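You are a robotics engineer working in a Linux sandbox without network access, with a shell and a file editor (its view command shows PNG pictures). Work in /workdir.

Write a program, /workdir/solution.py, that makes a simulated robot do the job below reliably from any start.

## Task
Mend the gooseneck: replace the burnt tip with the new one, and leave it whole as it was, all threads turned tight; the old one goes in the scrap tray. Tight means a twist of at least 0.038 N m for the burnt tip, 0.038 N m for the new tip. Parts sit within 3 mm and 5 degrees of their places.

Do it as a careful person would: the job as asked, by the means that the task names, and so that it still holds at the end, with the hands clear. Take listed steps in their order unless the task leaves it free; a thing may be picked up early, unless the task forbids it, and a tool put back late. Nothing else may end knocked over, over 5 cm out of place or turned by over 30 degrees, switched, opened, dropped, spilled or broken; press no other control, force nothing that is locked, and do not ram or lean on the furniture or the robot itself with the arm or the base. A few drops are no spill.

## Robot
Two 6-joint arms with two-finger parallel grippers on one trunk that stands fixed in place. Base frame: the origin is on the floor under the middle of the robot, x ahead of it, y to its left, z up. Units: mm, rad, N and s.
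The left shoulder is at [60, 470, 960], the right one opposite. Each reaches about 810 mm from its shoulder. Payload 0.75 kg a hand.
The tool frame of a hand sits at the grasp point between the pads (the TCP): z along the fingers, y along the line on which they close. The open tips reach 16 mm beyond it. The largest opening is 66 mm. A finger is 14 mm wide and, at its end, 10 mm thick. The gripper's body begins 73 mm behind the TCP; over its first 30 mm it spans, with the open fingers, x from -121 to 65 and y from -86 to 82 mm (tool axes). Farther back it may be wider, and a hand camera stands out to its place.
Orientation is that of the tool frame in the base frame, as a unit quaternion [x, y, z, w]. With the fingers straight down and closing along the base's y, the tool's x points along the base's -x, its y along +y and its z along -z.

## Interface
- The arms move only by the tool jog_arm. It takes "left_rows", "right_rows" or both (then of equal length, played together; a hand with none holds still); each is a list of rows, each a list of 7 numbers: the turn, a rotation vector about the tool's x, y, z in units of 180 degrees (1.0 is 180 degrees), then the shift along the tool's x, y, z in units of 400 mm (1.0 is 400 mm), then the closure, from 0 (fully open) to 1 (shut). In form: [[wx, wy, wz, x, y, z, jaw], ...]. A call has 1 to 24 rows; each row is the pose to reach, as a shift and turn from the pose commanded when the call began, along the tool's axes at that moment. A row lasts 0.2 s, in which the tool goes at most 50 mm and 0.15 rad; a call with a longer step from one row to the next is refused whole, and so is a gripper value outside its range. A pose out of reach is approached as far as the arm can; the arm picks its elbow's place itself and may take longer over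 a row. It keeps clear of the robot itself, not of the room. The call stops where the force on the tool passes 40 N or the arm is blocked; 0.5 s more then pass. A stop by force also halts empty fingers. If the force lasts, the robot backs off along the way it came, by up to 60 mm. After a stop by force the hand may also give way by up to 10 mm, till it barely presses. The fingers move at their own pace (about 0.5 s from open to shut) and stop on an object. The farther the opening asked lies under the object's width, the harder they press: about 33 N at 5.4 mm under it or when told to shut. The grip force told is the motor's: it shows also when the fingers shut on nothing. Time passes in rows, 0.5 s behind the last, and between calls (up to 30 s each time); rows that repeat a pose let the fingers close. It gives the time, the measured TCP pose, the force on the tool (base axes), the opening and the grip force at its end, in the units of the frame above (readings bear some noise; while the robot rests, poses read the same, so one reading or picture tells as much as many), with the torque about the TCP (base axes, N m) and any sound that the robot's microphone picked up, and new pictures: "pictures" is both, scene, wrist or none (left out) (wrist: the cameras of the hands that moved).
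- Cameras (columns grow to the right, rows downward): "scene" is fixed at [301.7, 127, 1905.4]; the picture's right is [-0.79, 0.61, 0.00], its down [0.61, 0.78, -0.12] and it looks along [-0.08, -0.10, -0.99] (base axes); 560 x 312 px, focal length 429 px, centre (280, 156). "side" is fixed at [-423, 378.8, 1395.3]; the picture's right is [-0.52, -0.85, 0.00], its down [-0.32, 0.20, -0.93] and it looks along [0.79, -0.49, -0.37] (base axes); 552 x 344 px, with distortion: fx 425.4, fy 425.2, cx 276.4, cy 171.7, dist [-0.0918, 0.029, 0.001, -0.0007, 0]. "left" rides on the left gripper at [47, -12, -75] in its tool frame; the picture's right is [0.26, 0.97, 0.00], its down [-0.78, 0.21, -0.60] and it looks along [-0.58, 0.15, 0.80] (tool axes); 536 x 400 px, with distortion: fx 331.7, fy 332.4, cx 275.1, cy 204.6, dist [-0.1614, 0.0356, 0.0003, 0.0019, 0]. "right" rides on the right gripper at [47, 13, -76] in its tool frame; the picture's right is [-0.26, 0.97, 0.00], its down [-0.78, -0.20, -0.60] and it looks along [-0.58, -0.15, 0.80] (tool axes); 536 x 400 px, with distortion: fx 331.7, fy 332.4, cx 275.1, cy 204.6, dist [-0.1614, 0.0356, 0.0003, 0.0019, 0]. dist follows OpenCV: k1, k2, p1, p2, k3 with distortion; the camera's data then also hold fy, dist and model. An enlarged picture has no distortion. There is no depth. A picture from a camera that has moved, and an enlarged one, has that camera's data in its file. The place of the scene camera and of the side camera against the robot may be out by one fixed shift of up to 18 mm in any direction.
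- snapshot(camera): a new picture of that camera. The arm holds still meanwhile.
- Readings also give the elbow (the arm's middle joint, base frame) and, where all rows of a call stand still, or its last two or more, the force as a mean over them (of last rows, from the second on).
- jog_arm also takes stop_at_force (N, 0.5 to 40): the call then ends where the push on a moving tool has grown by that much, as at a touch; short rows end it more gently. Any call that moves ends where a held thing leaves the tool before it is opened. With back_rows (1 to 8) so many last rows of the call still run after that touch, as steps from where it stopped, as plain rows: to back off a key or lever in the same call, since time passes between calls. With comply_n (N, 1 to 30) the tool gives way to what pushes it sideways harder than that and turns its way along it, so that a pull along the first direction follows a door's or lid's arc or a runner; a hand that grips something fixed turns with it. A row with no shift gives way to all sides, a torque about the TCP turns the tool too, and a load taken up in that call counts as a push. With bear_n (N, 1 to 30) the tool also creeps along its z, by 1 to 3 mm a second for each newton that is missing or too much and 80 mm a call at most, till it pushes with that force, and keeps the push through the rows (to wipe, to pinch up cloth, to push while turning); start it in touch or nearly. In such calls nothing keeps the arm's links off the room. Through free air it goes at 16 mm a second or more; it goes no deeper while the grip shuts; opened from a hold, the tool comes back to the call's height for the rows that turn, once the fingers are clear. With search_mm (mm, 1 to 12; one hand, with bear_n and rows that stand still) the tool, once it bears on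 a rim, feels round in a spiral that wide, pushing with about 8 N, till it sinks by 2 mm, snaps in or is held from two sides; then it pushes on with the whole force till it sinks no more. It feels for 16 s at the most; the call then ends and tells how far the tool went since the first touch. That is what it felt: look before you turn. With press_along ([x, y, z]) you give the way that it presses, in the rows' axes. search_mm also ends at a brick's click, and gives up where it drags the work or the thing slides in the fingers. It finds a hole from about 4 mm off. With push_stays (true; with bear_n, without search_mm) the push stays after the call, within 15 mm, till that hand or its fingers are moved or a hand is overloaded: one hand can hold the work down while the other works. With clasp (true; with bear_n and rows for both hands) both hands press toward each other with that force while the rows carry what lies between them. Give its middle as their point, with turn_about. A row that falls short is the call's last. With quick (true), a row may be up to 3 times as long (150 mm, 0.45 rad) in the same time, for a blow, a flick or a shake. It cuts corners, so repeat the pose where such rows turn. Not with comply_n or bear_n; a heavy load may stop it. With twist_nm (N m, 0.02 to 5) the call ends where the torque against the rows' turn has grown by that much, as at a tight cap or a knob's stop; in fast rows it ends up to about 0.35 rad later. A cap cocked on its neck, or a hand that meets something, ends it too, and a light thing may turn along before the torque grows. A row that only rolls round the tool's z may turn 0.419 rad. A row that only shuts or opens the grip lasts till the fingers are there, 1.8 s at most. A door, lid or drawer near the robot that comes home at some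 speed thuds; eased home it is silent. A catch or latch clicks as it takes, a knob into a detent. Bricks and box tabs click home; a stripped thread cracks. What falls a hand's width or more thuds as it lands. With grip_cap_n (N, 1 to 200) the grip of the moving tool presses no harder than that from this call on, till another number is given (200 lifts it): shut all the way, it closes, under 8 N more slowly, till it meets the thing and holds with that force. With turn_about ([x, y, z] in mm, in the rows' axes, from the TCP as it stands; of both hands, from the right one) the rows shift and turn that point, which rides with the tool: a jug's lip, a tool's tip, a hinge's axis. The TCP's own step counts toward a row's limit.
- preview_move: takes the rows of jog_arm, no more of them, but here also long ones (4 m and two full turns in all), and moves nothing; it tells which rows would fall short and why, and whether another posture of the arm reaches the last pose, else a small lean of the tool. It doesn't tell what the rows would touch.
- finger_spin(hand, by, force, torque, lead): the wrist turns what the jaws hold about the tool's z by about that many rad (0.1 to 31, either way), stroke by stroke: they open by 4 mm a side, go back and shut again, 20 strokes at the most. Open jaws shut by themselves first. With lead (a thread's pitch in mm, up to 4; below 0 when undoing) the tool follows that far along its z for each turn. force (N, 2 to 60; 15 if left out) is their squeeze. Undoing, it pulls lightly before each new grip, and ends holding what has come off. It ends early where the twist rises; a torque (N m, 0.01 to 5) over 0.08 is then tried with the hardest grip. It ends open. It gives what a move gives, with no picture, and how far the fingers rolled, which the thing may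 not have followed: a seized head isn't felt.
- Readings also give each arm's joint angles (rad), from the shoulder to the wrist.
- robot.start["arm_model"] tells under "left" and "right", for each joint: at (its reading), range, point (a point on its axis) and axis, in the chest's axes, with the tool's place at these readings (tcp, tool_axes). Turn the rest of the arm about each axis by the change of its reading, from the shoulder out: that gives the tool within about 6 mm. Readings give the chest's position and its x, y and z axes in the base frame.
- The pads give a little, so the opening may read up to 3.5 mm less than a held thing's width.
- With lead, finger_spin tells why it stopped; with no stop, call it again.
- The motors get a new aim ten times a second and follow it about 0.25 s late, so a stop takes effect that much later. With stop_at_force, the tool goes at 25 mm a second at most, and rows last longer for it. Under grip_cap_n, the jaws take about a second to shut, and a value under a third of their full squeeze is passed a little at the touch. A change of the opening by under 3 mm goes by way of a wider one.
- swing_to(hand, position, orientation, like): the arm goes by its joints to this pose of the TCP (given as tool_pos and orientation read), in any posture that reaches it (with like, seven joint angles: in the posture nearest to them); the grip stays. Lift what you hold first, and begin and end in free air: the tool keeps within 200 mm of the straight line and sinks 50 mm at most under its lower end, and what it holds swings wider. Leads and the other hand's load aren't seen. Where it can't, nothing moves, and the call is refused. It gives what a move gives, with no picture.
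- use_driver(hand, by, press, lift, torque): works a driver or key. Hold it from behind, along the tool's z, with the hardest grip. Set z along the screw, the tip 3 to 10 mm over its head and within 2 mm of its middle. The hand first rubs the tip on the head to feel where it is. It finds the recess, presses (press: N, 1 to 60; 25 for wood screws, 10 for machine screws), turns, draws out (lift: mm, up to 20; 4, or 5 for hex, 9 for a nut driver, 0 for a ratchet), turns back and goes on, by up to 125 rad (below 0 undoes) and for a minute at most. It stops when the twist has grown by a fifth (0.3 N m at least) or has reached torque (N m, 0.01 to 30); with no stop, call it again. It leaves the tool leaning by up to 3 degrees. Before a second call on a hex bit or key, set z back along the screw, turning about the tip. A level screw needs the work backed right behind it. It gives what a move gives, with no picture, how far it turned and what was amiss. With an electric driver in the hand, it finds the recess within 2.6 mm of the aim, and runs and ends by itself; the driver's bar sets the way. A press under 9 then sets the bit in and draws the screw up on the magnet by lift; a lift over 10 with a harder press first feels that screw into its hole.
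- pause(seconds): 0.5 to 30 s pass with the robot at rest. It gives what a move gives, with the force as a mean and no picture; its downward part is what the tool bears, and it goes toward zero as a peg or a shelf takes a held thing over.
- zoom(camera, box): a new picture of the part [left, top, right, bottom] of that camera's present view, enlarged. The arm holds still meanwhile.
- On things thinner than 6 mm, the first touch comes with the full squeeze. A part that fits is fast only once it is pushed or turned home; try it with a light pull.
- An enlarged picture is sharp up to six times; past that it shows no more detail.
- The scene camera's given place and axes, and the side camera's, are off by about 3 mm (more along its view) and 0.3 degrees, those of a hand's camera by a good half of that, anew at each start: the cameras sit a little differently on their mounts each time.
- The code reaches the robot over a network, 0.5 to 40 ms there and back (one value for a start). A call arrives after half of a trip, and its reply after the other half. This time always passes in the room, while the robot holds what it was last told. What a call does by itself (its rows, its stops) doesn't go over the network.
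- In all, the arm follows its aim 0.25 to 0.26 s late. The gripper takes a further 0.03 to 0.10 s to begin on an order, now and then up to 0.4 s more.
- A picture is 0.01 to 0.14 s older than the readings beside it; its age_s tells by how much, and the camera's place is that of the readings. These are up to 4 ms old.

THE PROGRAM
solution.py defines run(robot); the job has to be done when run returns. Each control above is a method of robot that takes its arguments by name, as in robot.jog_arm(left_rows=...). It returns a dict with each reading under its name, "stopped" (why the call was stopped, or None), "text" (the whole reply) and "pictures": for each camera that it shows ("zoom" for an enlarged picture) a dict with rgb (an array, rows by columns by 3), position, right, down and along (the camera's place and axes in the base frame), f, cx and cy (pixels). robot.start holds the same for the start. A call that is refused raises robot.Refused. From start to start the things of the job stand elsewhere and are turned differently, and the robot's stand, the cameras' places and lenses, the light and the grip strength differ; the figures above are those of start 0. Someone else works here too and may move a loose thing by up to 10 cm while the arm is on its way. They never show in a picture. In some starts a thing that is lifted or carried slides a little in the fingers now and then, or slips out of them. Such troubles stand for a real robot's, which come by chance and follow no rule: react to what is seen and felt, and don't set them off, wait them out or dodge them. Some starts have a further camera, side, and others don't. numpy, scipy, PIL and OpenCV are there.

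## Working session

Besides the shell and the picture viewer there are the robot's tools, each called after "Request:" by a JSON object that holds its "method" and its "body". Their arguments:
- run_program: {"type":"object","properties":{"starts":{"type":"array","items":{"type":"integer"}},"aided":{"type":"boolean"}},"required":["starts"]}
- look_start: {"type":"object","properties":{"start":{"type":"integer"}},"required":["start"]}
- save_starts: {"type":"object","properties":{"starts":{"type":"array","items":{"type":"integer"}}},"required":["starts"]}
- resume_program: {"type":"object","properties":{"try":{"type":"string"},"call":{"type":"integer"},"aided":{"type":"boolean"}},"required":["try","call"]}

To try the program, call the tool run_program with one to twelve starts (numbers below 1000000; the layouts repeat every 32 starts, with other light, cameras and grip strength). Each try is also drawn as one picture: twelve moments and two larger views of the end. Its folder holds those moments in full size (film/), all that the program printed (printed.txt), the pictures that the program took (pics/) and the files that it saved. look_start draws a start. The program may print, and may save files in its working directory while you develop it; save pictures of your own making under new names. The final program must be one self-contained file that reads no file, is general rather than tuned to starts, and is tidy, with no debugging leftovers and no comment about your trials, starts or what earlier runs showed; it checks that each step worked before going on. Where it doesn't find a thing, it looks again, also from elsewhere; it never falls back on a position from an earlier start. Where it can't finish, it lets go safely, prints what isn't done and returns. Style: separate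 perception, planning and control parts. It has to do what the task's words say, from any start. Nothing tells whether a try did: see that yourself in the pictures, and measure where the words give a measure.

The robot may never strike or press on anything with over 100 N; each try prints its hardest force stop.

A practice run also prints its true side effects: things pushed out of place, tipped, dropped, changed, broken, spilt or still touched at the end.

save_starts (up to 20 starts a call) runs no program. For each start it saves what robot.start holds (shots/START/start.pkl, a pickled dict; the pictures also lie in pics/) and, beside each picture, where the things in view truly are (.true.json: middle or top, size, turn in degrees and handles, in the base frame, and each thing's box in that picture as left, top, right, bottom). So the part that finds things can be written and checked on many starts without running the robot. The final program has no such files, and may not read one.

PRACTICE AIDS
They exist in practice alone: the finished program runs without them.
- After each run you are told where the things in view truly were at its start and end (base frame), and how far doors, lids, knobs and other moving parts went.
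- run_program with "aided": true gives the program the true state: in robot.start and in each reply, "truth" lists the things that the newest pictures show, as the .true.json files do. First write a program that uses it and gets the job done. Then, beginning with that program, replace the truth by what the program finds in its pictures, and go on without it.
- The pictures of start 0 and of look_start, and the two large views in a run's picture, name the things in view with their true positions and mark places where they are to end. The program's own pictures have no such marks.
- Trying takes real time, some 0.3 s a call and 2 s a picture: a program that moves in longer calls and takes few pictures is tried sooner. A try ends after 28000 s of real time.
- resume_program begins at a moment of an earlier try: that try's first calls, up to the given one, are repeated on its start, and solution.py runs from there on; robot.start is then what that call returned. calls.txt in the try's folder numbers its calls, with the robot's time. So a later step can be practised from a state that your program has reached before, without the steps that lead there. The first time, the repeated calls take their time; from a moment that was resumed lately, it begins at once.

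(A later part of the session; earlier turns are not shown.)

```bash
cd /workdir && awk 'length>120' sol.py | wc -l; python3 -m pyflakes sol.py 2>&1 | head; sed -n 1,560p sol.py
```

```text
0
python3.13: No module named pyflakes
"""Mends the gooseneck of a welding torch: nozzle off, burnt tip to the scrap tray, new tip in, nozzle on.

The arms read their own pose only to some millimetres and degrees, so the hand cameras are located
against the hole pattern of the welding table, and all parts are measured in that frame.
Units: mm, rad, N.
"""
from dataclasses import dataclass, replace
from functools import lru_cache, partial
from itertools import chain, islice, product
from typing import Callable

import cv2
import numpy as np
from scipy import ndimage
from scipy.optimize import least_squares
from scipy.spatial.transform import Rotation

UP = np.array([0.0, 0.0, 1.0])


class Trouble(Exception):
    """A step cannot be done."""


class Mishap(Exception):
    """A step went wrong and may be tried again."""


# ======================================================================================================
# Geometry and known shapes
# ======================================================================================================

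def unit(v):
    v = np.asarray(v, float)
    return v / np.maximum(np.linalg.norm(v, axis=-1, keepdims=True), 1e-12)


def turn(vector):
    return Rotation.from_rotvec(vector).as_matrix()


def turn_of(matrix):
    return Rotation.from_matrix(matrix).as_rotvec()


def about(axis, angle):
    """Rotation matrices about the coordinate axis 0, 1 or 2."""
    i, j = (axis + 1) % 3, (axis + 2) % 3
    R = np.zeros(np.shape(angle) + (3, 3))
    R[..., axis, axis] = 1
    R[..., i, i] = R[..., j, j] = np.cos(angle)
    R[..., j, i], R[..., i, j] = np.sin(angle), -np.sin(angle)
    return R


def pose(rotation=np.eye(3), position=(0.0, 0.0, 0.0)):
    result = np.eye(4)
    result[:3, :3], result[:3, 3] = rotation, position
    return result


def inverse(T):
    return pose(T[:3, :3].T, -T[:3, :3].T @ T[:3, 3])


def moved(T, shift):
    return pose(T[:3, :3], T[:3, 3] + shift)


def apply(T, points):
    return np.asarray(points, float) @ T[:3, :3].T + T[:3, 3]


def level(angle):
    return np.array([np.cos(angle), np.sin(angle), 0.0])


def axis_frame(foot, axis):
    """A frame at the foot of a round part, z along it; y is level."""
    axis = unit(axis)
    side = np.cross(UP, axis)
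    side = unit(side) if np.linalg.norm(side) > 1e-6 else np.array([0.0, 1.0, 0.0])
    return pose(np.c_[np.cross(side, axis), side, axis], foot)


def lean_of(frame):
    """Angle between a frame's z and the vertical."""
    return np.arccos(np.clip(frame[2, 2], -1, 1))


def mesh(*axes):
    return np.stack(np.meshgrid(*axes), -1)


def grid(x, y, z=0.0):
    """All points with these coordinates, as a list."""
    return mesh(*map(np.atleast_1d, (x, y, z))).reshape(-1, 3).astype(float)


def spread(reach, step):
    """Evenly spaced values from -reach to reach."""
    return step * np.arange(-round(reach / step), round(reach / step) + 1)


def ramp(value, low, high):
    return np.clip((value - low) / (high - low), 0, 1)


def finger_sections(opening, side):
    """Corners of one finger's cross-sections from its end to the gripper's body, in the tool frame."""
    back = np.arange(0.0, 90.0, 5.0)[:, None, None]
    x = np.array([-1.3, 8.5, 8.5, -1.3])[:, None] + back * np.array([-0.41, 0.184, 0.184, -0.41])[:, None]
    y = np.array([0.0, 0.0, 1.4, 1.4])[:, None] + back * np.array([0.113, 0.113, 0.484, 0.484])[:, None]
    return np.concatenate([x, side * (opening / 2 + y), 16.0 - back + 0 * x], -1)


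@dataclass(frozen=True, eq=False)
class Shape:
    """A round part: its radius over the height above its foot, and the circles that show as edges."""
    heights: tuple
    radii: tuple
    rims: tuple

    @property
    def length(self):
        return self.heights[-1]

    @property
    def width(self):
        return 2 * max(self.radii)

    def radius(self, height):
        return np.interp(height, self.heights, self.radii, left=0, right=0)

    def middle(self, frame):
        return apply(frame, [0, 0, self.length / 2])

    def surface(self, frame, step=4.0):
        angle, height = mesh(np.arange(0, 2 * np.pi, 2 * step / self.width),
                             np.linspace(0, self.length, int(self.length / step) + 2)).reshape(-1, 2).T
        return apply(frame, around(angle, self.radius(height), height))

    def outline(self, frame, eye):
        """Points and tangents of the edges that are seen from the eye."""
        eye, step = apply(inverse(frame), eye), self.length / 48
        height = np.arange(step / 2, self.length, step)
        radius = self.radius(height)
        slope = (self.radius(height + 0.01) - self.radius(height - 0.01)) / 0.02
        cosine = (radius + slope * (eye[2] - height)) / max(np.hypot(*eye[:2]), 1e-6)
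        height, radius, slope, cosine = (a[abs(cosine) < 1] for a in (height, radius, slope, cosine))
        flanks = [np.arctan2(eye[1], eye[0]) + side * np.arccos(cosine) for side in (-1, 1)]
        points, tangents = [around(a, radius, height) for a in flanks], [around(a, slope, 1.0) for a in flanks]
        for height, radius in self.rims:
            angle = np.linspace(0, 2 * np.pi, max(int(6 * radius / step), 12) + 4)[1:]
            points.append(around(angle, radius, height))
            tangents.append(around(angle + np.pi / 2, 1.0, 0.0))
        points, tangents = np.concatenate(points), unit(np.concatenate(tangents))
        sight = points[:, None] + unit(eye - points)[:, None] * np.geomspace(0.5, self.length, 14)[:, None]
        seen = (np.hypot(sight[..., 0], sight[..., 1]) > self.radius(sight[..., 2]) - 0.05).all(1)
        return apply(frame, points[seen]), tangents[seen] @ frame[:3, :3].T


def around(angle, radius, height):
    return np.stack(np.broadcast_arrays(radius * np.cos(angle), radius * np.sin(angle), height), -1)


TIP = Shape((0, 2.0, 2.1, 8.1, 8.2, 29.1, 35.9, 36.3), (3, 3, 3.85, 3.85, 5.2, 5.2, 3.05, 2.4),
            ((0, 3), (8.3, 5.15), (35.9, 3.07), (36.3, 0.6)))
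NOZZLE = Shape((0, 46, 65.1), (12, 12, 6.1), ((0.4, 12), (65.1, 6.1), (65.1, 4.05)))

# The gooseneck in its own frame: origin on the table under the nozzle, y along the neck.
PLATE_SIZE, PLATE_MIDDLE = np.array([102.0, 154.0]), np.array([-21.0, 42.0, 8.0])
CLAMP_TOP = np.array([0.0, 92.0, 52.0])
NOZZLE_SEAT, TIP_SEAT, SOCKET_TOP, THREAD = 92.3, 118.2, 126.2, 4.5
TRAY_SIZE, TRAY_HEIGHT, TRAY_FLOOR = np.array([100.0, 75.0]), 24.0, 4.0


# ======================================================================================================
# Perception: pictures
# ======================================================================================================

class View:
    """A picture with its lens and its pose; for a hand camera also where its fingers hide the room."""

    def __init__(self, picture, T=None, gains=1.0):
        self.rgb = np.ascontiguousarray(picture["rgb"] * gains, np.float32)
        self.size = np.array(self.rgb.shape[1::-1])
        self.focal = np.array([picture["f"], picture.get("fy", picture["f"])])
        self.centre = np.array([picture["cx"], picture["cy"]]) - 0.5
        self.dist = np.array(picture.get("dist", np.zeros(5)), float)
        axes = Rotation.from_matrix(np.c_[picture["right"], picture["down"], picture["along"]]).as_matrix()
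        self.T = pose(axes, picture["position"]) if T is None else T
        self.clear = np.ones(self.rgb.shape[:2], np.float32)
        self.aligned = False           # the pose has been checked against the table

    @property
    def eye(self):
        return self.T[:3, 3]

    def scale(self, point):
        """Pixels per millimetre at a point."""
        return self.focal[0] / max((point - self.eye) @ self.T[:3, 2], 1.0)

    def project(self, points, T=None):
        T = self.T if T is None else T
        local = (np.asarray(points, float) - T[:3, 3]) @ T[:3, :3]
        depth = np.maximum(local[..., 2], 1e-3)
        x, y = local[..., 0] / depth, local[..., 1] / depth
        r = np.minimum(x * x + y * y, 2.0)
        k1, k2, p1, p2, _ = self.dist
        k = 1 + k1 * r + k2 * r * r
        bent = [x * k + 2 * p1 * x * y + p2 * (r + 2 * x * x), y * k + p1 * (r + 2 * y * y) + 2 * p2 * x * y]
        return np.stack(bent, -1) * self.focal + self.centre

    def rays(self, pixels):
        matrix = np.array([[self.focal[0], 0, self.centre[0]], [0, self.focal[1], self.centre[1]], [0, 0, 1]])
        flat = cv2.undistortPointsIter(np.asarray(pixels, float).reshape(-1, 1, 2), matrix, self.dist,
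                                       None, None, (3, 30, 1e-9)).reshape(-1, 2)
        return np.c_[flat, np.ones(len(flat))] @ self.T[:3, :3].T

    def on_plane(self, pixels, z):
        rays = self.rays(pixels)
        return self.eye + rays * ((z - self.eye[2]) / rays[:, 2])[:, None]

    def hide(self, points, margin=3):
        """Marks the outline of a convex body as hiding the room."""
        pixels = self.project(points[(points - self.eye) @ self.T[:3, 2] > 8])
        if len(pixels):
            outline = cv2.convexHull(np.clip(pixels, -5000, 5000).astype(np.int32))
            cv2.fillConvexPoly(self.clear, outline, 0)
            cv2.polylines(self.clear, [outline], True, 0, 2 * margin)

    def shows(self, points):
        return sample(self.clear, self.project(points)) > 0.99

    def plan(self, image, area, z):
        """An image of this view laid flat on the plane at height z, and where that plane is seen."""
        pixels = self.project(area.points(z))
        return sample(image, pixels), sample(self.clear, pixels) > 0.99


def white_balance(picture):
    """Gains for red, green and blue that take a camera's colour cast out of the greys of the room."""
    rgb = cv2.GaussianBlur(np.asarray(picture["rgb"], np.float32), (0, 0), 1.5).reshape(-1, 3)
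    greys = rgb[(rgb.min(1) > 30) & (rgb.max(1) < np.minimum(1.4 * rgb.min(1), 235))]
    return np.median(greys[:, :1] / greys, axis=0) if len(greys) else 1.0


def sample(image, pixels):
    """Bilinear values of an image at any array of pixels; zero outside it."""
    flat = np.clip(pixels.reshape(-1, 2), -9, 30000).astype(np.float32)
    padded = np.zeros((-(-max(len(flat), 1) // 1024) * 1024, 2), np.float32)
    padded[:len(flat)] = flat
    values = cv2.remap(image, padded.reshape(-1, 1024, 2), None, cv2.INTER_LINEAR)
    return values.reshape(len(padded), -1)[:len(flat)].reshape(pixels.shape[:-1] + image.shape[2:])


@dataclass
class Area:
    """A level rectangle, cut into square cells."""
    low: np.ndarray
    high: np.ndarray
    step: float

    @classmethod
    def around(cls, point, half, step):
        return cls(np.asarray(point)[:2] - half, np.asarray(point)[:2] + half, step)

    def points(self, z):
        flat = mesh(*(np.arange(a, b, self.step) for a, b in zip(self.low, self.high)))
        return np.dstack([flat, np.full(flat.shape[:2], z)])

    def cells(self, points):
        return (np.asarray(points)[..., :2] - self.low) / self.step

    def place(self, row, column):
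        return self.low + self.step * np.stack([column, row], -1)


def peaks(score, spacing, least):
    """Rows and columns of the local maxima of an image, the best first."""
    rows, columns = np.nonzero((score == ndimage.maximum_filter(score, int(spacing))) & (score > least))
    order = np.argsort(-score[rows, columns])
    return rows[order], columns[order]


# ======================================================================================================
# Perception: the table's hole pattern as the frame of reference
# ======================================================================================================

HOLE_PITCH = 50.0
HOLE_RIM = 8.6


@dataclass
class Table:
    z: float
    origin: np.ndarray
    yaw: float

    def in_pitches(self, points):
        return (np.asarray(points)[..., :2] - self.origin) @ about(2, self.yaw)[:2, :2] / HOLE_PITCH

    def at(self, pitches):
        flat = self.origin + HOLE_PITCH * np.asarray(pitches) @ about(2, self.yaw)[:2, :2].T
        return np.concatenate([flat, np.full(flat.shape[:-1] + (1,), self.z)], -1)

    def nearest_hole(self, points):
        return self.at(np.round(self.in_pitches(points)))


def log_grey(view):
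    return np.log(cv2.cvtColor(view.rgb, cv2.COLOR_RGB2GRAY) + 12)


def find_table(view, ahead):
    """Height, turn and origin of the hole pattern, from its two strongest waves in the overhead picture."""
    grey = log_grey(view)
    busy = np.minimum(abs(cv2.GaussianBlur(grey, (0, 0), 0.7) - cv2.medianBlur(grey, 5)), 0.25)
    area = Area.around(ahead, 640, 2.5)
    flat, seen = view.plan(busy, area, ahead[2])
    flat = (flat - flat[seen].mean()) * seen
    xs, ys = (np.arange(low, high, area.step) - middle for low, high, middle in zip(area.low, area.high, ahead))

    def waves(yaws, pitches):
        k = 2j * np.pi * np.stack([np.cos(yaws), np.sin(yaws)]) / pitches
        return np.array([((np.exp(np.outer(ky, ys)) @ flat) * np.exp(np.outer(kx, xs))).sum(1)
                         for kx, ky in (k, (-k[1], k[0]))])

    yaw, pitch = 0.0, 52.0
    for yaw_span, pitch_span, count in ((np.pi / 4, 12, 60), (0.04, 0.6, 15), (0.006, 0.1, 9)):
        options = mesh(yaw + np.linspace(-yaw_span, yaw_span, count),
                       pitch + np.linspace(-pitch_span, pitch_span, count)).reshape(-1, 2)
        sums = waves(*options.T)
        best = abs(sums).prod(0).argmax()
        yaw, pitch = options[best]
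    hole = ahead[:2] + about(2, yaw)[:2, :2] @ np.angle(sums[:, best]) * pitch / (2 * np.pi)
    scale = HOLE_PITCH / pitch
    return Table(view.eye[2] + (ahead[2] - view.eye[2]) * scale, view.eye[:2] + (hole - view.eye[:2]) * scale, yaw)


def hole_likeness(view, table, area):
    """For each cell of an area with millimetre steps, how clearly it is the middle of a ring as large as a hole."""
    flat, seen = view.plan(log_grey(view), area, table.z)
    gy, gx = np.gradient(cv2.GaussianBlur(flat, (0, 0), 0.6))
    strength = gx * gx + gy * gy + 0.06 ** 2
    x, y = np.moveaxis(mesh(np.arange(-12.0, 13), np.arange(-12.0, 13)), -1, 0)
    radius = np.hypot(x, y) + 1e-6
    ring = np.exp(-0.5 * ((radius - HOLE_RIM) / 0.7) ** 2)
    ring /= ring.sum() * radius ** 2
    score = (cv2.filter2D((gx * gx - gy * gy) / strength, -1, ring * (x * x - y * y))
             + cv2.filter2D(2 * gx * gy / strength, -1, ring * 2 * x * y))
    return score * cv2.erode(seen.astype(np.uint8), np.ones((16, 16), np.uint8))


def find_holes(view, table):
    """Pixels of what looks like a hole, and how clearly each shows."""
    area = Area.around(view.eye, 1.6 * (view.eye[2] - table.z), 1.0)
    score = hole_likeness(view, table, area)
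    rows, columns = peaks(score, 20, 0.22)
    return view.project(area.points(table.z)[rows, columns]), score[rows, columns]


def refit_camera(view, misfit, scale):
    """Moves the view's pose so that misfit(pose) gets small, and returns what is left of it."""
    first = view.T

    def changed(x):
        return pose(turn(x[:3] / 300) @ first[:3, :3], first[:3, 3] + x[3:])

    result = least_squares(lambda x: np.r_[misfit(changed(x)), 0.02 * x], np.zeros(6), loss="cauchy", f_scale=scale)
    view.T = changed(result.x)
    return result.fun[:-6]


def align_roughly(view, table):
    """Corrects a camera pose that is up to 8 degrees and half a pitch off. Tells whether it could."""
    pixels, weights = find_holes(view, table)
    if len(pixels) < 6:
        return False
    angles = np.radians(np.arange(-8, 8.1, 1.0))
    tilts = turn(np.c_[mesh(angles, angles).reshape(-1, 2), np.zeros(len(angles) ** 2)])
    rays = np.einsum("kij,nj->kni", tilts, view.rays(pixels))
    ground = (rays[..., 0] + 1j * rays[..., 1]) / -rays[..., 2]
    options = []
    for yaw in np.radians(np.arange(-7.5, 7.6, 1.5)):
        for height in view.eye[2] - table.z + np.arange(-45, 46, 5.0):
            phase = ground * np.exp(1j * (yaw - table.yaw)) * height * 2 * np.pi / HOLE_PITCH
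            sums = np.array([np.exp(1j * phase.real) @ weights, np.exp(1j * phase.imag) @ weights])
            k = abs(sums).sum(0).argmax()
            options.append((abs(sums[:, k]).sum(), k, yaw, height, -np.angle(sums[:, k]) / (2 * np.pi)))
    _, k, yaw, height, fraction = max(options, key=lambda option: option[0])
    below = table.at(fraction + np.round(table.in_pitches(view.eye) - fraction))
    view.T = pose(about(2, yaw) @ tilts[k] @ view.T[:3, :3], below + height * UP)
    for gate in (7, 3):
        found = view.on_plane(pixels, table.z)
        holes = table.nearest_hole(found)
        near = np.linalg.norm(holes - found, axis=1) < gate
        if near.sum() < 6:
            return False
        refit_camera(view, lambda T: ((view.project(holes[near], T) - pixels[near]) * weights[near, None]).ravel(), 0.5)
    return True


def align_finely(view, table):
    """Fits the camera pose to the bright far rims of the holes. Tells whether enough of them agree."""
    grey = cv2.resize(cv2.cvtColor(view.rgb, cv2.COLOR_RGB2GRAY), None, fx=3, fy=3, interpolation=cv2.INTER_CUBIC)
    grey = cv2.GaussianBlur(grey, (0, 0), 1.0)
    holes = table.at(np.round(table.in_pitches(view.eye)) + mesh(np.arange(-14, 15), np.arange(-14, 15)).reshape(-1, 2))
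    away = holes - view.eye
    angle = np.arctan2(away[:, 1], away[:, 0])[:, None] + np.radians(np.arange(-75, 76, 15))
    outward = np.stack([np.cos(angle), np.sin(angle), 0 * angle], -1).reshape(-1, 3)
    rims = np.repeat(holes, angle.shape[1], 0) + HOLE_RIM * outward - UP
    usable = view.shows(rims) & (unit(rims - view.eye)[:, 2] < -0.42)
    rims, tangents = rims[usable], np.cross(UP, outward[usable])
    for span in (4, 2.5, 1.5, 1, 1):
        pixels, normals = across(view, rims, tangents)
        steps = np.arange(-span - 2, span + 2.01, 0.25)
        profile = sample(grey, (pixels[:, None] + steps[:, None] * normals[:, None]) * 3 + 1)
        ridge = (profile[:, 8:-8] - np.maximum(profile[:, :-16], profile[:, 16:])) / (profile[:, 8:-8] + 20)
        offset, strength = best_peak(profile[:, 7:-7], steps[7:-7], ridge)
        good = strength > 0.15
        if good.sum() < 40:
            return False
        weight = np.minimum(strength[good], 0.5) * 2
        left = refit_camera(view, lambda T: weight * (((view.project(rims[good], T) - pixels[good])
                                                      * normals[good]).sum(1) - offset[good]), 0.2 * span)
    return np.median(abs(left / weight)) < 0.2


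def across(view, points, tangents, T=None):
    """Pixels of points on curves, and the curves' normals in the picture."""
    pixels = view.project(points, T)
    along = view.project(points + 0.05 * tangents, T) - pixels
    return pixels, unit(along[..., ::-1] * [1, -1])


def best_peak(profile, steps, merit):
    """For each row of profiles: the place of the inner local maximum with the most merit, and that merit."""
    is_peak = (profile[:, 1:-1] >= profile[:, :-2]) & (profile[:, 1:-1] > profile[:, 2:])
    merit = np.where(is_peak, merit, 0)
    rows, best = np.arange(len(profile)), merit.argmax(1)
    before, top, after = (profile[rows, best + k] for k in range(3))
    shift = 0.5 * (before - after) / np.minimum(before - 2 * top + after, -1e-6)
    return steps[best + 1] + np.clip(shift, -1, 1) * (steps[1] - steps[0]), merit[rows, best]


# ======================================================================================================
# Perception: fitting outlines to edges
# ======================================================================================================

class Edges:
    """Colour gradients of a view."""

    def __init__(self, view, blur=0.8):
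        tones = cv2.GaussianBlur(np.sqrt(view.rgb + 4) * 16, (0, 0), blur)
        self.dx, self.dy = cv2.Sobel(tones, cv2.CV_32F, 1, 0) / 8, cv2.Sobel(tones, cv2.CV_32F, 0, 1) / 8
        self.dx, self.dy = self.dx * view.clear[..., None], self.dy * view.clear[..., None]
        xx, yy, xy = ((a * b).mean(-1) for a, b in ((self.dx, self.dx), (self.dy, self.dy), (self.dx, self.dy)))
        self.direction = np.dstack([xx - yy, 2 * xy]) / (xx + yy + (4 / blur) ** 2)[..., None]

    def agreement(self, pixels, normals):
        """From 1 where a clear edge lies across the normal to -1 where one lies along it."""
        x, y = normals[..., 0], normals[..., 1]
        return (sample(self.direction, pixels) * np.stack([x * x - y * y, 2 * x * y], -1)).sum(-1)

    def profile(self, pixels, normals, steps):
        """Strength of edges that lie across the normals, at the given steps along them."""
        at = pixels[:, None] + steps[:, None] * normals[:, None]
        dx, dy = sample(self.dx, at), sample(self.dy, at)
        nx, ny = normals[:, None, :1], normals[:, None, 1:]
        crossing = np.sqrt(((dx * nx + dy * ny) ** 2).mean(-1))
        return np.maximum(crossing - np.sqrt(((dx * ny - dy * nx) ** 2).mean(-1)), 0)

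    def nearest(self, pixels, normals, span):
        """Offset of the likeliest edge within span pixels of each point, and its weight."""
        steps = np.linspace(-span, span, max(13, int(4 * span) + 1))
        profile = self.profile(pixels, normals, steps)
        inner = profile[:, 1:-1]
        merit = inner / (inner.max(1, keepdims=True) + 2) * np.exp(-(steps[1:-1] / span) ** 2)
        return best_peak(profile, steps, merit)


def finger_edges(opening):
    """Points and tangents of those edges of the two fingers that the hand camera sees."""
    outer, inner, flank = np.array([[0.182, 0.484, -1], [0.184, 0.113, -1], [-0.409, 0.113, -1]])
    a, b, c, d = np.array([[8.47, -0.09, 15.8], [-1.27, -0.27, 15.33], [8.55, 1.36, 15.82], [2.09, 1.77, -1.74]])
    lines = [(c, c + 28 * outer), (a, a + 34 * inner), (a, b), (b, b + 40 * flank),
             (d, d + 20 * inner), (d, d + 24 * flank)]
    runs = [np.linspace(p, q, int(np.linalg.norm(q - p)) + 2)[1:-1] for p, q in lines]
    points = np.concatenate(runs) + [0, opening / 2, 0]
    tangents = np.concatenate([unit(np.gradient(run, axis=0)) for run in runs])
    return np.r_[points, points * [1, -1, 1]], np.r_[tangents, tangents * [1, -1, 1]]


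def find_mount(view, rough, opening):
    """The hand camera's pose in the tool frame, from how it sees the open fingers."""
    points, tangents = finger_edges(opening)
    edges = Edges(view)
    pixels, normals = across(view, points, tangents, rough)
    slopes = np.array([((view.project(points, moved(rough, step)) - pixels) * normals).sum(1) for step in np.eye(3)])
    profile = edges.profile(pixels, normals, np.arange(-40, 40.1, 0.5))[::2]
    shifts = mesh(np.arange(-6, 6.1, 0.25), np.arange(-6, 6.1, 0.25), np.arange(-7, 7.1, 0.5)).reshape(-1, 3)
    shifts = shifts @ rough[:3, :3].T
    index = np.clip(np.rint((shifts @ slopes[:, ::2] + 40) * 2).astype(np.int16), 0, profile.shape[1] - 1)
    mount = moved(rough, shifts[(profile / (profile + 3))[np.arange(len(profile)), index].mean(1).argmax()])
    for span in (3, 2, 2):
        pixels, normals = across(view, points, tangents, mount)
        offset, weight = edges.nearest(pixels, normals, span)
        fit = least_squares(lambda x: weight * (((view.project(points, moved(mount, x)) - pixels) * normals).sum(1)
                                                - offset), np.zeros(3), loss="cauchy", f_scale=0.4)
        mount = moved(mount, fit.x)
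    return mount


# ======================================================================================================
# Perception: finding things
# ======================================================================================================

def tints(view):
    """Logarithms of red over green and of green over blue, and the brightness of red."""
    rgb = cv2.GaussianBlur(view.rgb, (0, 0), 0.6)
    log = np.log(rgb + 8)
    return log[..., 0] - log[..., 1], log[..., 1] - log[..., 2], rgb[..., 0]


def yellow(view):
    warm, green, _ = tints(view)
    return ramp(green, 0.25, 0.38) * ramp(green - 1.6 * warm, 0, 0.12)


def red(view):
    warm, green, bright = tints(view)
    return ramp(warm, 0.28, 0.42) * ramp(0.45 * warm - green, 0, 0.1) * ramp(bright, 45, 75)


def copper(view):
    warm, green, bright = tints(view)
    return ramp(warm, 0.24, 0.42) * ramp(green - 0.4 * warm, 0, 0.12) * ramp(bright, 30, 70)


def soot(view):
    warm, green, bright = tints(view)
    brown = ramp(warm, 0.1, 0.18) * ramp(green - 0.2 * warm, -0.03, 0.03) * ramp(green, 0.32, 0.22)
    return brown * ramp(bright, 160, 115)


def steel(view):
    warm, green, bright = tints(view)
    return ramp(np.hypot(warm, green), 0.3, 0.15) * ramp(bright, 45, 80) * ramp(bright, 254, 235)


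def changes(view, earlier):
    """How clearly each pixel of a fixed camera's view differs from an earlier one."""
    now, then = (np.log(cv2.GaussianBlur(each.rgb, (0, 0), 1.0) + 20) for each in (view, earlier))
    return ramp(abs(now - then - np.median(now - then, (0, 1))).max(2), 0.1, 0.3)


def evidence(view, image, points, height):
    """For a body of this height over each point: 1 where the image shows it, -0.3 where not, 0 where hidden."""
```

```bash
cd /workdir && sed -n 561,1130p sol.py
```

```text
    ends = [view.project(points + rise * UP) for rise in {0.0, height}]
    return np.min([(1.3 * sample(image, pixels) - 0.3) * sample(view.clear, pixels) for pixels in ends], 0)


def inside(frame, size):
    return apply(frame, grid(spread(size[0] / 2 - 5, 3), spread(size[1] / 2 - 5, 3)))


def find_box(view, image, near, reach, size, height, least_share):
    """The level frame at the height of near in which a box covers the image's bright patch; None without one."""
    yaw = 0.0
    for step, turns in ((4.0, spread(np.pi / 2, 0.087)), (1.0, spread(0.1, 0.0125))):
        area = Area.around(near, reach + max(size), step)
        flat = evidence(view, image, area.points(near[2]), height)
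        cells = mesh(*[spread(0.8 * max(size), step)] * 2)
        options = []
        for angle in yaw + turns:
            outside = (abs(cells @ about(2, angle)[:2, :2]) - size / 2).max(-1)
            kernel = ramp(outside, step / 2, -step / 2) - ramp(outside, 0, step) * (outside < 12)
            score = cv2.filter2D(flat, -1, kernel, borderType=cv2.BORDER_CONSTANT)
            options.append((score.max(), angle, area.place(*np.unravel_index(score.argmax(), score.shape))))
        _, yaw, place = max(options, key=lambda option: option[0])
        near, reach = np.r_[place, near[2]], 0.0
    frame = pose(about(2, yaw), near)
    return frame if evidence(view, image, inside(frame, size), height).clip(0).mean() > least_share else None


def find_gooseneck(view, table, near, reach):
    """The gooseneck's frame, from its yellow plate and the dark clamp on it; None if it is not seen."""
    image = yellow(view)
    plate = find_box(view, image, np.r_[near[:2], table.z + PLATE_MIDDLE[2]], reach, PLATE_SIZE, 0.0, 0.33)
    if plate is None:
        return None
    frames = [plate @ pose(about(2, angle)) @ pose(position=-PLATE_MIDDLE) for angle in (0, np.pi)]
    clamp = CLAMP_TOP + grid(spread(18, 3), spread(18, 3))
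    return min(frames, key=lambda T: sample(image, view.project(apply(T, clamp))).mean())


def find_tray(view, table, near, reach):
    """The frame on the table under the middle of the red tray; None if it is not seen."""
    return find_box(view, red(view), np.r_[near[:2], table.z], reach, TRAY_SIZE, TRAY_HEIGHT, 0.5)


def tray_share(view, frame):
    return evidence(view, red(view), inside(frame, TRAY_SIZE), TRAY_HEIGHT).mean()


def shows_tray(view, frame):
    """Whether enough of the tray is seen in this frame, and nothing speaks against it."""
    votes = evidence(view, red(view), inside(frame, TRAY_SIZE), TRAY_HEIGHT)
    hits, misses = (votes > 0.3).mean(), (votes < -0.2).mean()
    return hits > 0.15 and misses < 0.2 * hits


class Chart:
    """What the views so far show of the table round the gooseneck: bare squares between holes, and clutter."""

    def __init__(self, table, middle):
        self.table, self.middle = table, middle
        self.squares = table.at(np.round(table.in_pitches(middle)) + grid(spread(7, 1), spread(7, 1))[:, :2] + 0.5)
        self.bare = np.zeros(len(self.squares), bool)
        self.area = Area.around(middle, 450, 2.0)
        self.charted = np.linalg.norm(self.area.points(middle[2]) - middle, axis=-1) < 130
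        self.clutter = []              # frames and sizes of boxes

    @property
    def bare_squares(self):
        return self.squares[self.bare]

    def add_squares(self, view):
        """Notes the squares that show holes in at least three corners and nothing between them."""
        table, area = self.table, Area.around(self.middle, 420, 1.0)

        def values(image, offsets):
            points = self.squares[:, None] + offsets @ about(2, table.yaw).T
            return sample(image.astype(np.float32), area.cells(points))

        corners, offsets = grid(*[[-HOLE_PITCH / 2, HOLE_PITCH / 2]] * 2), grid(spread(25, 2.5), spread(25, 2.5))
        between = offsets[np.linalg.norm(offsets[:, None] - corners, axis=2).min(1) > 18]
        holes = (values(ndimage.maximum_filter(hole_likeness(view, table, area), 5), corners) > 0.2).sum(1)
        flat, seen = view.plan(log_grey(view), area, table.z)
        busy = np.percentile(values(np.hypot(*np.gradient(cv2.GaussianBlur(flat, (0, 0), 1.5))), between), 97, axis=1)
        self.bare |= (holes >= 3) & (busy < 0.05) & (values(seen, offsets).min(1) > 0)

    def add_clutter(self, view):
        """Notes larger coloured things other than plate and tray, where no earlier view has shown the table well."""
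        area, height = self.area, self.table.z + 30
        warm, green, bright = tints(view)
        image = ramp(np.hypot(warm, green), 0.15, 0.25) * ramp(bright, 90, 130) * (1 - yellow(view)) * (1 - red(view))
        flat, seen = view.plan(image, area, height)
        seen &= unit(area.points(height) - view.eye)[..., 2] < -0.5
        patches = ndimage.binary_opening((flat > 0.5) & seen, np.ones((7, 7))) & ~self.charted
        washed_out = ndimage.binary_opening(view.plan(bright, area, height)[0] > 240, np.ones((5, 5)))
        self.charted |= ndimage.binary_erosion(seen & ~washed_out, iterations=8)
        for outline in cv2.findContours(patches.astype(np.uint8), cv2.RETR_EXTERNAL, cv2.CHAIN_APPROX_SIMPLE)[0]:
            if cv2.contourArea(outline) > 200:
                (column, row), size, angle = cv2.minAreaRect(outline)
                frame = pose(about(2, np.radians(angle)), np.r_[area.place(row, column), self.table.z])
                self.clutter.append((frame, area.step * np.array(size)))


@dataclass
class Fit:
    frame: np.ndarray
    share: float                       # of the outline on which edges were found


def best(fits):
    return max(fits, key=lambda fit: fit.share)


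HEADINGS = [level(angle) for angle in np.radians(range(0, 360, 15))]
FREE_AXES = [UP, *HEADINGS]        # of a part that stands or lies on flat ground
PROPPED_AXES = [np.cos(slope) * heading + np.sin(slope) * UP
                for slope in np.radians([-62, -44, -29, -15, 15, 29, 44, 62]) for heading in HEADINGS]


class RoundFinder:
    """Finds a round part in a few views that share one frame of reference."""

    def __init__(self, views, shape, colour):
        self.views, self.shape = views, shape
        self.colours = [colour(view) * view.clear for view in views]
        self.known_edges = {}

    def edges(self, view, blur):
        blur = round(max(blur, 0.75) * 4) / 4
        if (view, blur) not in self.known_edges:
            self.known_edges[view, blur] = Edges(view, blur)
        return self.known_edges[view, blur]

    def search(self, frames, shifts, blur):
        """Each frame under the shift that suits outline and colour best, with a score; the best first."""
        options = []
        for frame in frames:
            score, middle = 0, self.shape.middle(frame)
            for view, colour in zip(self.views, self.colours):
                points, tangents = (a[::2] for a in self.shape.outline(frame, view.eye))
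                edges, normals = self.edges(view, blur * view.scale(middle)), across(view, points, tangents)[1]
                score += edges.agreement(view.project(points + shifts[:, None]), normals).mean(1)
                inner = (points[::2] + 0.4 * middle) / 1.4
                score += 0.5 * sample(colour, view.project(inner + shifts[:, None])).mean(1)
            options.append((score.max() / len(self.views), moved(frame, shifts[score.argmax()])))
        return sorted(options, key=lambda option: -option[0])

    def fit(self, frame, axes, doubt, spans=(1.2, 1.2, 0.8, 0.5, 0.5)):
        """Fits the frame to the edges; doubt is how far it may shift along the axes and turn about them."""
        basis, doubt = pose(axes, self.shape.middle(frame)), np.array(doubt)

        def change(x):
            return basis @ pose(turn(x[3:] * doubt[3:]), x[:3] * doubt[:3]) @ inverse(basis)

        def misfit(x):
            return np.concatenate([weight * ((view.project(apply(change(x), points)) * normals).sum(1) - aim)
                                   for view, points, normals, aim, weight in found] + [0.3 * x])

        x = np.zeros(6)
        for span in spans:
            found, hits = [], []
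            for view in self.views:
                scale = view.scale(basis[:3, 3])
                points, tangents = self.shape.outline(change(x) @ frame, view.eye)
                shown = view.shows(points)
                pixels, normals = across(view, points[shown], tangents[shown])
                edges = self.edges(view, 0.25 * span * scale)
                offset, weight = edges.nearest(pixels, normals, max(span * scale, 1.5))
                found.append((view, apply(inverse(change(x)), points[shown]), normals,
                              (pixels * normals).sum(1) + offset, weight / scale / span))
                hit = (weight > 0.4) & (abs(offset) < max(0.25 * scale, 0.6))
                hits.append(hit.sum() / max(len(hit), 0.7 * len(points)))
            x = least_squares(misfit, x, loss="cauchy", f_scale=0.25).x
        return Fit(change(x) @ frame, np.mean(hits))

    def coloured(self, frame):
        """How much the part, if it is in this frame, shows its own colour."""
        points = apply(frame, grid(0, 0, np.linspace(0.3, 0.9, 9) * self.shape.length))
        points = (points[:, None] + grid(*[spread(0.25, 0.25) * self.shape.width] * 2) @ frame[:3, :3].T).reshape(-1, 3)
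        return max(sample(colour, view.project(points)).mean() for view, colour in zip(self.views, self.colours))

    def proves(self, fit):
        return fit.share > 0.56 and self.coloured(fit.frame) > 0.3

    def swivels(self, frame, axis, reach, step=0.087):
        """The frame turned by several angles about an axis through the part's middle."""
        middle = pose(position=self.shape.middle(frame))
        return [middle @ pose(turn(angle * axis)) @ inverse(middle) @ frame for angle in spread(reach, step)]

    def resting(self, middle, ground, axes=FREE_AXES):
        """Frames along the axes that touch the ground and have their middle on the first view's ray to a point."""
        view, frames = self.views[0], []
        for axis in axes:
            frame = axis_frame(-self.shape.length / 2 * axis, axis)
            height = ground - self.shape.surface(frame)[:, 2].min()
            frames.append(moved(frame, view.on_plane(view.project(middle), height)[0]))
        return frames

    def seeds(self, table, near, reach):
        """Points just over the table where the first view shows a blob of the part's colour, the clearest first."""
        area, height = Area.around(near, reach, 1.5), table.z + self.shape.width / 2
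        flat = self.views[0].plan(self.colours[0], area, height)[0]
        blur = 0.3 * self.shape.width / area.step
        blobs = cv2.GaussianBlur(flat, (0, 0), blur) - 0.8 * cv2.GaussianBlur(flat, (0, 0), 4 * blur)
        return area.points(height)[peaks(blobs, 5 * blur, 0.08)]

    def candidates(self, table, near, reach, accept):
        """Middles of the likeliest places in the first view, the best first."""
        steps = spread(self.shape.length / 4, self.shape.length / 24)
        options = [self.search(self.resting(seed, table.z), grid(steps, steps), 0.8)[0]
                   for seed in islice(filter(accept, self.seeds(table, near, reach)), 12)]
        return [self.shape.middle(frame) for score, frame in sorted(options, key=lambda o: -o[0]) if score > 0.3]

    def loose(self, middle, table):
        """The part where it stands or lies near a point, or else is propped on something; from two views."""
        seeds = [seed for seed in self.seeds(table, middle, 40)[:2] if np.linalg.norm((seed - middle)[:2]) > 6]
        fit = self.closest([frame for seed in [middle, *seeds] for frame in self.resting(seed, table.z)])
        if fit.share > 0.7 or self.coloured(fit.frame) < 0.2:
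            return fit
        propped = self.closest(self.resting(self.shape.middle(fit.frame), table.z, PROPPED_AXES))
        return best([fit, propped, self.closest([moved(propped.frame, -4 * UP)])])

    def closest(self, frames):
        """The best fit that starts from rough guesses."""
        coarse, fine, doubt = spread(10, 2), spread(2.4, 0.8), [3, 3, 3, 0.1, 0.1, 0.1]
        rough = self.search(frames, grid(coarse, coarse, [0, 4, 8]), 1.0)
        frames = [swivelled for _, frame in rough[:5] for turned in self.swivels(frame, UP, 0.09)
                  for swivelled in self.swivels(turned, turned[:3, 1], 0.12, 0.12)]
        starts = self.search(frames, grid(fine, fine, fine), 0.5)
        fit = best(self.fit(frame, np.eye(3), doubt) for _, frame in starts[:4])
        end_for_end = pose(about(1, np.pi), self.shape.length * UP)
        along = grid(0, 0, spread(12, 0.5)) @ fit.frame[:3, :3].T
        starts = self.search([fit.frame, fit.frame @ end_for_end], along, 0.5)
        return best([fit] + [self.fit(frame, np.eye(3), doubt) for _, frame in starts])

    def upright(self, frame, reach, heights):
        """The part standing, or else askew, within a reach of a frame and at one of these heights over it."""
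        shifts, doubt = grid(*[spread(reach, 1)] * 2), [3, 3, 1, 0.03, 0.03, 0.0]
        starts = self.search([moved(frame, height * UP) for height in heights], shifts, 0.6)
        fit = best(self.fit(start, np.eye(3), doubt) for _, start in starts[:4])
        if self.proves(fit):
            return fit
        askew = [tilted for _, start in starts[:6] for leaning in self.swivels(start, start[:3, 0], 0.12, 0.06)
                 for tilted in self.swivels(leaning, start[:3, 1], 0.12, 0.06)]
        return best(self.fit(start, np.eye(3), doubt) for _, start in self.search(askew, shifts, 0.6)[:4])

    def nearby(self, frame):
        """The part on the same ground as in a frame and close to it, from one view."""
        swivel = 0.0 if lean_of(frame) < 0.5 else 0.2
        starts = self.search(self.swivels(frame, UP, swivel), grid(spread(7, 0.7), spread(7, 0.7)), 0.5)
        return best(self.fit(start, np.eye(3), [3, 3, 0, 0, 0, swivel / 2]) for _, start in starts[:2])

    def held(self, frame, axes):
        """The part between the pads, whose normal is the second of the axes; as in the frame unless it has slid."""
        kept = self.fit(frame, axes, [0.4, 0.2, 0.7, 0.005, 0.01, 0.005], (0.8, 0.5, 0.5))
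        along = self.search([frame], grid(0, 0, spread(14, 0.4)) @ frame[:3, :3].T, 0.3)[0][1]
        slid = self.fit(along, axes, [0.4, 0.2, 1.5, 0.005, 0.01, 0.005], (0.8, 0.5, 0.5))
        shifts = grid(spread(6, 0.5), 0, spread(12, 0.5)) @ axes.T
        starts = self.search(self.swivels(frame, axes[:, 1], 0.4, 0.05), shifts, 0.3)
        turned = best(self.fit(start, axes, [3, 0.2, 3, 0.01, 0.1, 0.01], (0.8, 0.5, 0.5)) for _, start in starts[:4])
        return max((kept, 0.12), (slid, 0.08), (turned, 0.0), key=lambda option: option[0].share + option[1])[0]


# ======================================================================================================
# Planning: what stands in the room
# ======================================================================================================

CLUTTER_HEIGHT = 45.0


@dataclass(eq=False)
class Part:
    """A loose or fitted round part, and the frame in which it was last known to be."""
    name: str
    shape: Shape
    colour: Callable
    seat: float                        # height of its foot when fitted
    grip_height: float
    frame: np.ndarray = None
    resting: bool = False              # still in that frame: neither held nor lost

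    @property
    def middle(self):
        return self.shape.middle(self.frame)

    @property
    def lift(self):
        """How high the part is lifted from its place."""
        return self.shape.length + 10

    def axis_points(self):
        return apply(self.frame, grid(0, 0, np.linspace(0.1, 1, 6) * self.shape.length))

    def span(self, hold):
        """The part's size between the pads when it has this frame in the tool frame."""
        return self.shape.length if endwise(hold) else self.shape.width

    def centred(self, hold):
        """A frame in the tool frame, once the flat pads have squared the part up."""
        axis = unit(hold[:3, 2] * ([0, 1, 0] if endwise(hold) else [1, 0, 1]))
        squared = pose(turn(np.cross(hold[:3, 2], axis)) @ hold[:3, :3])
        return moved(squared, self.shape.middle(hold) * [1, 0, 1] - self.shape.middle(squared))


def endwise(hold):
    """Whether the pads press on the two ends of a part that has this frame in the tool frame."""
    return abs(hold[1, 2]) > 0.7


def solid(frame, low, high, rounding=0.0):
    """A box between two corners in a frame, grown by a radius."""
    low, high = np.array(low, float), np.array(high, float)
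    return frame @ pose(position=(low + high) / 2), (high - low) / 2, rounding


def rod(frame, start, end, radius):
    length = np.linalg.norm(np.subtract(end, start))
    return solid(frame @ axis_frame(start, np.subtract(end, start)), (0, 0, 0), (0, 0, length), radius)


def gooseneck_solids(frame):
    plate, bolt, clamp = ((-72, -35, 0), (30, 119, 8)), ((-9, -9, 8), (9, 9, 17)), ((-23, 70, 8), (23, 114, 52))
    flange, holder = ((-31, -130, 0), (-1, -66, 3)), ((-31, -113, 0), (-1, -83, 15))
    neck, nut = ((0, 0, 78), (0, 58, 40), 9), ((0, 52, 42), (0, 68, 33), 20)
    collar, diffuser = ((0, 0, 80), (0, 0, 84), 11.5), ((0, 0, 92), (0, 0, 118), 8.3)
    return ([solid(frame, *box) for box in (plate, bolt, clamp, flange, holder)]
            + [rod(frame, *line) for line in (neck, nut, collar, diffuser)])


def tray_solids(frame):
    x, y = TRAY_SIZE / 2 - 2
    walls = [((-x, -y), (x, -y)), ((-x, y), (x, y)), ((-x, -y), (-x, y)), ((x, -y), (x, y))]
    return ([solid(frame, (*low, 0), (*high, TRAY_HEIGHT - 2), 3.0) for low, high in walls]
            + [solid(frame, (-x, -y, 0), (x, y, TRAY_FLOOR))])


class Obstacles:
    """Distances to the table and to the solids on it."""

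    def __init__(self, table, solids):
        self.table = table
        frames, self.halves, self.roundings = (np.array(column) for column in zip(*solids))
        self.axes = frames[:, :3, :3].transpose(1, 0, 2).reshape(3, -1)
        self.offsets = np.einsum("si,sij->sj", frames[:, :3, 3], frames[:, :3, :3])

    def to_solids(self, points):
        beyond = abs((points @ self.axes).reshape(len(points), len(self.halves), 3) - self.offsets) - self.halves
        outside = np.maximum(beyond, 0)
        return (np.sqrt(np.einsum("nsi,nsi->ns", outside, outside)) - self.roundings).min(1)

    def distance(self, points):
        return np.minimum(self.to_solids(points), points[:, 2] - self.table.z)

    def ground(self, point):
        """Height of what lies under a point."""
        line = point - np.arange(0, point[2] - self.table.z + 1, 0.25)[:, None] * UP
        return line[np.argmax(self.distance(line) <= 0.1), 2]

    def blocks(self, eye, points):
        """The share of the points that are hidden from the eye."""
        sight = points[:, None] + unit(eye - points)[:, None] * np.arange(4.0, 200.0, 4.0)[:, None]
        return (self.to_solids(sight.reshape(-1, 3)).reshape(len(points), -1).min(1) < 1.5).mean()


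@dataclass
class Room:
    table: Table
    gooseneck: np.ndarray
    chart: Chart
    parts: list
    tray: np.ndarray = None

    def on_axis(self, height):
        """An upright frame on the axis of nozzle and tip."""
        return moved(self.gooseneck, height * UP)

    def on_neck(self, part, reach=12):
        x, y, z = part.middle - self.gooseneck[:3, 3]
        return np.hypot(x, y) < reach and z > 90

    def seat_is_free(self, part):
        return not any(other.resting and other.seat == part.seat and self.on_neck(other) for other in self.parts)

    def on_table(self, point):
        """Near the gooseneck or bare parts of the table, and not inside the clutter or the gooseneck's clamp."""
        marks = np.r_[self.chart.bare_squares, [self.gooseneck[:3, 3]]]
        near = np.linalg.norm((marks - point)[:, :2], axis=1).min() < 3.5 * HOLE_PITCH
        return near and self.obstacles(*self.parts).to_solids(np.r_[point[:2], self.table.z + 30][None])[0] > 0

    def taken(self, point):
        """Whether a part is known to rest at a point."""
        return any(part.resting and np.linalg.norm((point - part.middle)[:2]) < 10 for part in self.parts)

    def bedded(self, part, frame):
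        """A measured frame made to agree with what the part stands or lies on."""
        if lean_of(frame) < 0.08:
            frame = pose(turn(np.cross(frame[:3, 2], UP)) @ frame[:3, :3], frame[:3, 3])
        gap = part.shape.surface(frame, 2.0)[:, 2].min() - self.obstacles(*self.parts).ground(part.shape.middle(frame))
        return moved(frame, -gap * UP) if abs(gap) < 2.5 else frame

    def in_tray(self, part):
        frame = inverse(self.tray) @ part.frame
        between_walls = (abs(part.shape.middle(frame)[:2]) < TRAY_SIZE / 2 - 5).all()
        return between_walls and part.shape.surface(frame)[:, 2].min() < TRAY_HEIGHT - 5

    def obstacles(self, *ignored):
        solids = gooseneck_solids(self.gooseneck) + ([] if self.tray is None else tray_solids(self.tray))
        for frame, size in self.chart.clutter:
            solids.append(solid(frame, (*-size / 2, 0), (*size / 2, CLUTTER_HEIGHT), 4.0))
        for part in self.parts:
            if part.resting and part not in ignored:
                radius = part.shape.width / 2
                solids.append(rod(part.frame, (0, 0, radius / 2), (0, 0, part.shape.length - 0.8 * radius), radius))
        return Obstacles(self.table, solids)

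    def free_spots(self, part, shoulders):
        """Other bare places for a part, with a cost that grows where they are cramped, lonely or far away."""
        spots = self.chart.bare_squares
        room = self.obstacles(part).to_solids(spots + 3 * UP)
        neighbours = (np.linalg.norm(spots[:, None] - spots, axis=-1) < 1.5 * HOLE_PITCH).sum(1)
        way = np.linalg.norm(spots - self.gooseneck[:3, 3], axis=1)
        reach = np.max([np.linalg.norm((spots - shoulder)[:, :2], axis=1) for shoulder in shoulders], 0)
        costs = np.maximum(55 - room, 0) / 40 + (9 - neighbours) * 0.04 + way / 400 + np.maximum(reach - 540, 0) / 100
        elsewhere = np.linalg.norm((spots - part.middle)[:, :2], axis=1) > 12
        return [(costs[k] - costs.min(), spots[k]) for k in np.argsort(costs) if room[k] > 28 and elsewhere[k]]

    def tray_places(self):
        """Frames just over the tray's floor from which a tip, let go, tips over inside it; with costs."""
        places = []
        for lean, azimuth, gap in grid([0.45, 0.8, np.pi / 2], spread(np.pi, np.pi / 8)[1:], [4, 9, 14]):
            foot = (TRAY_FLOOR + gap + 6 * lean) * UP - 13 * level(azimuth)
            axis = np.cos(lean) * UP + np.sin(lean) * level(azimuth)
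            places.append((gap / 20, self.tray @ axis_frame(foot, axis)))
        return places


# ======================================================================================================
# Planning: the arms' kinematics
# ======================================================================================================

class Kinematics:
    """Closed-form kinematics of one arm: waist, shoulder, elbow and a roll-pitch-roll wrist."""

    JOINTS = [0, 1, 3, 4, 5, 6]

    def __init__(self, start, side):
        model = start["arm_model"][side]
        mirror = np.sign(model["axis"][0][2])
        self.signs = np.array([mirror, 1, 1, mirror, 1, mirror])
        points, at = np.array(model["point"]), self.angles(model["at"])
        upper, fore = points[3] - points[1], points[5] - points[3]
        self.shoulder = np.array(start["chest position"]) + points[1] @ np.array(start["chest axes"])
        self.upper, self.fore = np.linalg.norm(upper), np.linalg.norm(fore)
        self.hand = np.linalg.norm(np.array(model["tcp"]) - points[5])
        self.straight = np.arctan2(upper @ level(at[0]), upper[2]) - at[1]
        self.limits = np.sort(np.array(model["range"])[self.JOINTS] * self.signs[:, None])

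    def angles(self, reading):
        """The six angles of a joint reading, counted the same way round on both arms."""
        return np.array(reading)[self.JOINTS] * self.signs

    def links(self, q):
        """Elbow, wrist and tool pose at the joint angles q."""
        waist = about(2, q[0])
        fore = waist @ about(1, q[1] + q[2])
        elbow = self.shoulder + self.upper * (waist @ about(1, q[1] + self.straight))[:, 2]
        wrist = elbow + self.fore * fore[:, 2]
        tool = fore @ about(2, q[3]) @ about(1, q[4]) @ about(2, q[5])
        return elbow, wrist, pose(tool, wrist + self.hand * tool[:, 2])

    def forward(self, q):
        return self.links(q)[2]

    def jacobian(self, q):
        here = self.forward(q)
        steps = [self.forward(q + step) for step in 1e-5 * np.eye(6)]
        return np.array([np.r_[T[:3, 3] - here[:3, 3], turn_of(T[:3, :3] @ here[:3, :3].T)] for T in steps]).T / 1e-5

    def inverse(self, T, roll_near=0.0):
        """Joint angles with the elbow up; the arm is straight where the pose is too far."""
        x, y, z = T[:3, 3] - self.hand * T[:3, 2] - self.shoulder
        out = np.hypot(x, y)
        cosine = (out ** 2 + z ** 2 - self.upper ** 2 - self.fore ** 2) / (2 * self.upper * self.fore)
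        bend = np.arccos(np.clip(cosine, -1, 1))
        slope = np.arctan2(out, z) - np.arctan2(self.fore * np.sin(bend), self.upper + self.fore * np.cos(bend))
        waist = np.arctan2(y, x)
        R = (about(2, waist) @ about(1, slope + bend)).T @ T[:3, :3]
        roll = roll_near + (np.arctan2(R[2, 1], -R[2, 0]) - roll_near + np.pi) % (2 * np.pi) - np.pi
        return np.array([waist, slope - self.straight, bend + self.straight,
                         np.arctan2(R[1, 2], R[0, 2]), np.arccos(np.clip(R[2, 2], -1, 1)), roll])

    def bend(self, q):
        return q[2] - self.straight

    def comfortable(self, q):
        """Clear of the joints' ends, of the straight elbow and of the straight wrist."""
        inside = (q > self.limits[:, 0] + 0.08).all() and (q < self.limits[:, 1] - 0.08).all()
        return inside and self.bend(q) > 0.3 and q[4] > 0.3 and abs(q[3]) < 1.6


# ======================================================================================================
# Planning: views, grasps, places and routes
# ======================================================================================================

PAD, FINGER_END = 6.0, 16.0            # middle of the pads and end of the fingers along the tool's z
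FULL_OPENING = 66.0
PLAY = 16.0                            # how much wider than a part the fingers open
ROLL = 2.85                            # the wrist's roll to either side
STRIDE = np.array([0.065, 0.065, 0.08, 0.1, 0.1, 0.12])        # of the joints in one row
SPIN_ANGLES = np.radians(np.arange(-180, 180, 15))
SPINS = np.array([pose(R) for R in about(2, SPIN_ANGLES)])
ACROSS = about(1, np.pi + np.radians(np.arange(-140, 141, 5)))      # turns of the tool against a part
END_TO_END = about(0, np.radians([-90, 90]))


@dataclass(eq=False)
class Style:
    """A way to take a part."""
    turns: np.ndarray
    along: float = 0.0                 # shift along the part, as a share of its length
    aside: float = 0.0                 # shift along the tool's x
    floor: float = 0.6                 # least height of the fingers' ends over the ground
    play: float = PLAY

    @property
    def cost(self):
        return abs(self.along) + (abs(self.aside) + self.floor - 0.6) / 20 + (PLAY - self.play) / 30


PLAIN_GRASP = [Style(ACROSS)]
CRAMPED_GRASPS = ([Style(ACROSS, along, 0.0, floor, play)
                   for along in (0.0, -0.23, 0.17) for floor in (0.6, 8.8) for play in (PLAY, 6.0)]
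                  + [Style(END_TO_END, aside=aside, play=8.0) for aside in (0.0, -3.5, 3.5)])


@lru_cache
def hand_points(opening):
    """Points on a hand's surface in the tool frame, and the gap that each must keep."""
    points = []
    for back in (0, 4, 9, 15, 22, 30, 39, 49, 61, 74, 88):
        x = np.linspace(min(-7.0, -1.3 - 0.41 * back), 7.5 + 0.2 * back, 3 + back // 25)
        y = opening / 2 + np.linspace(0, max(10.0, 1.4 + 0.484 * back), 2 + back // 25)
        points += [grid(x, side * y, FINGER_END - back) for side in (-1, 1)]
    for low, high in (((-32, -86, -110), (32, 86, -73)), ((0, -35, -110), (65, 35, -73)),
                      ((-121, -28, -135), (0, 28, -85))):
        block = grid(*(np.linspace(a, b, int((b - a) / 13) + 2) for a, b in zip(low, high)))
        points.append(block[((block == low) | (block == high)).any(1)])
    points = np.concatenate(points)
    return points, np.interp(FINGER_END - points[:, 2], (0, 15, 60, 89), (0.3, 1.5, 4.0, 5.0))


@dataclass
class Stop:
    """A pose for the tool, and the pose in free air from which it is reached."""
    cost: float
    tool: np.ndarray
    hover: np.ndarray
    joints: np.ndarray                 # at the hover pose
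    opening: float = None


def cheapest(options, build):
    """The cheapest Stop built from (least cost, ...) options, or None."""
    best = None
    for cost, *option in sorted(options, key=lambda option: option[0]):
        if best and cost >= best.cost:
            break
        stop = build(*option)
        if stop and (not best or cost + stop.cost < best.cost):
            best = replace(stop, cost=cost + stop.cost)
    return best
```

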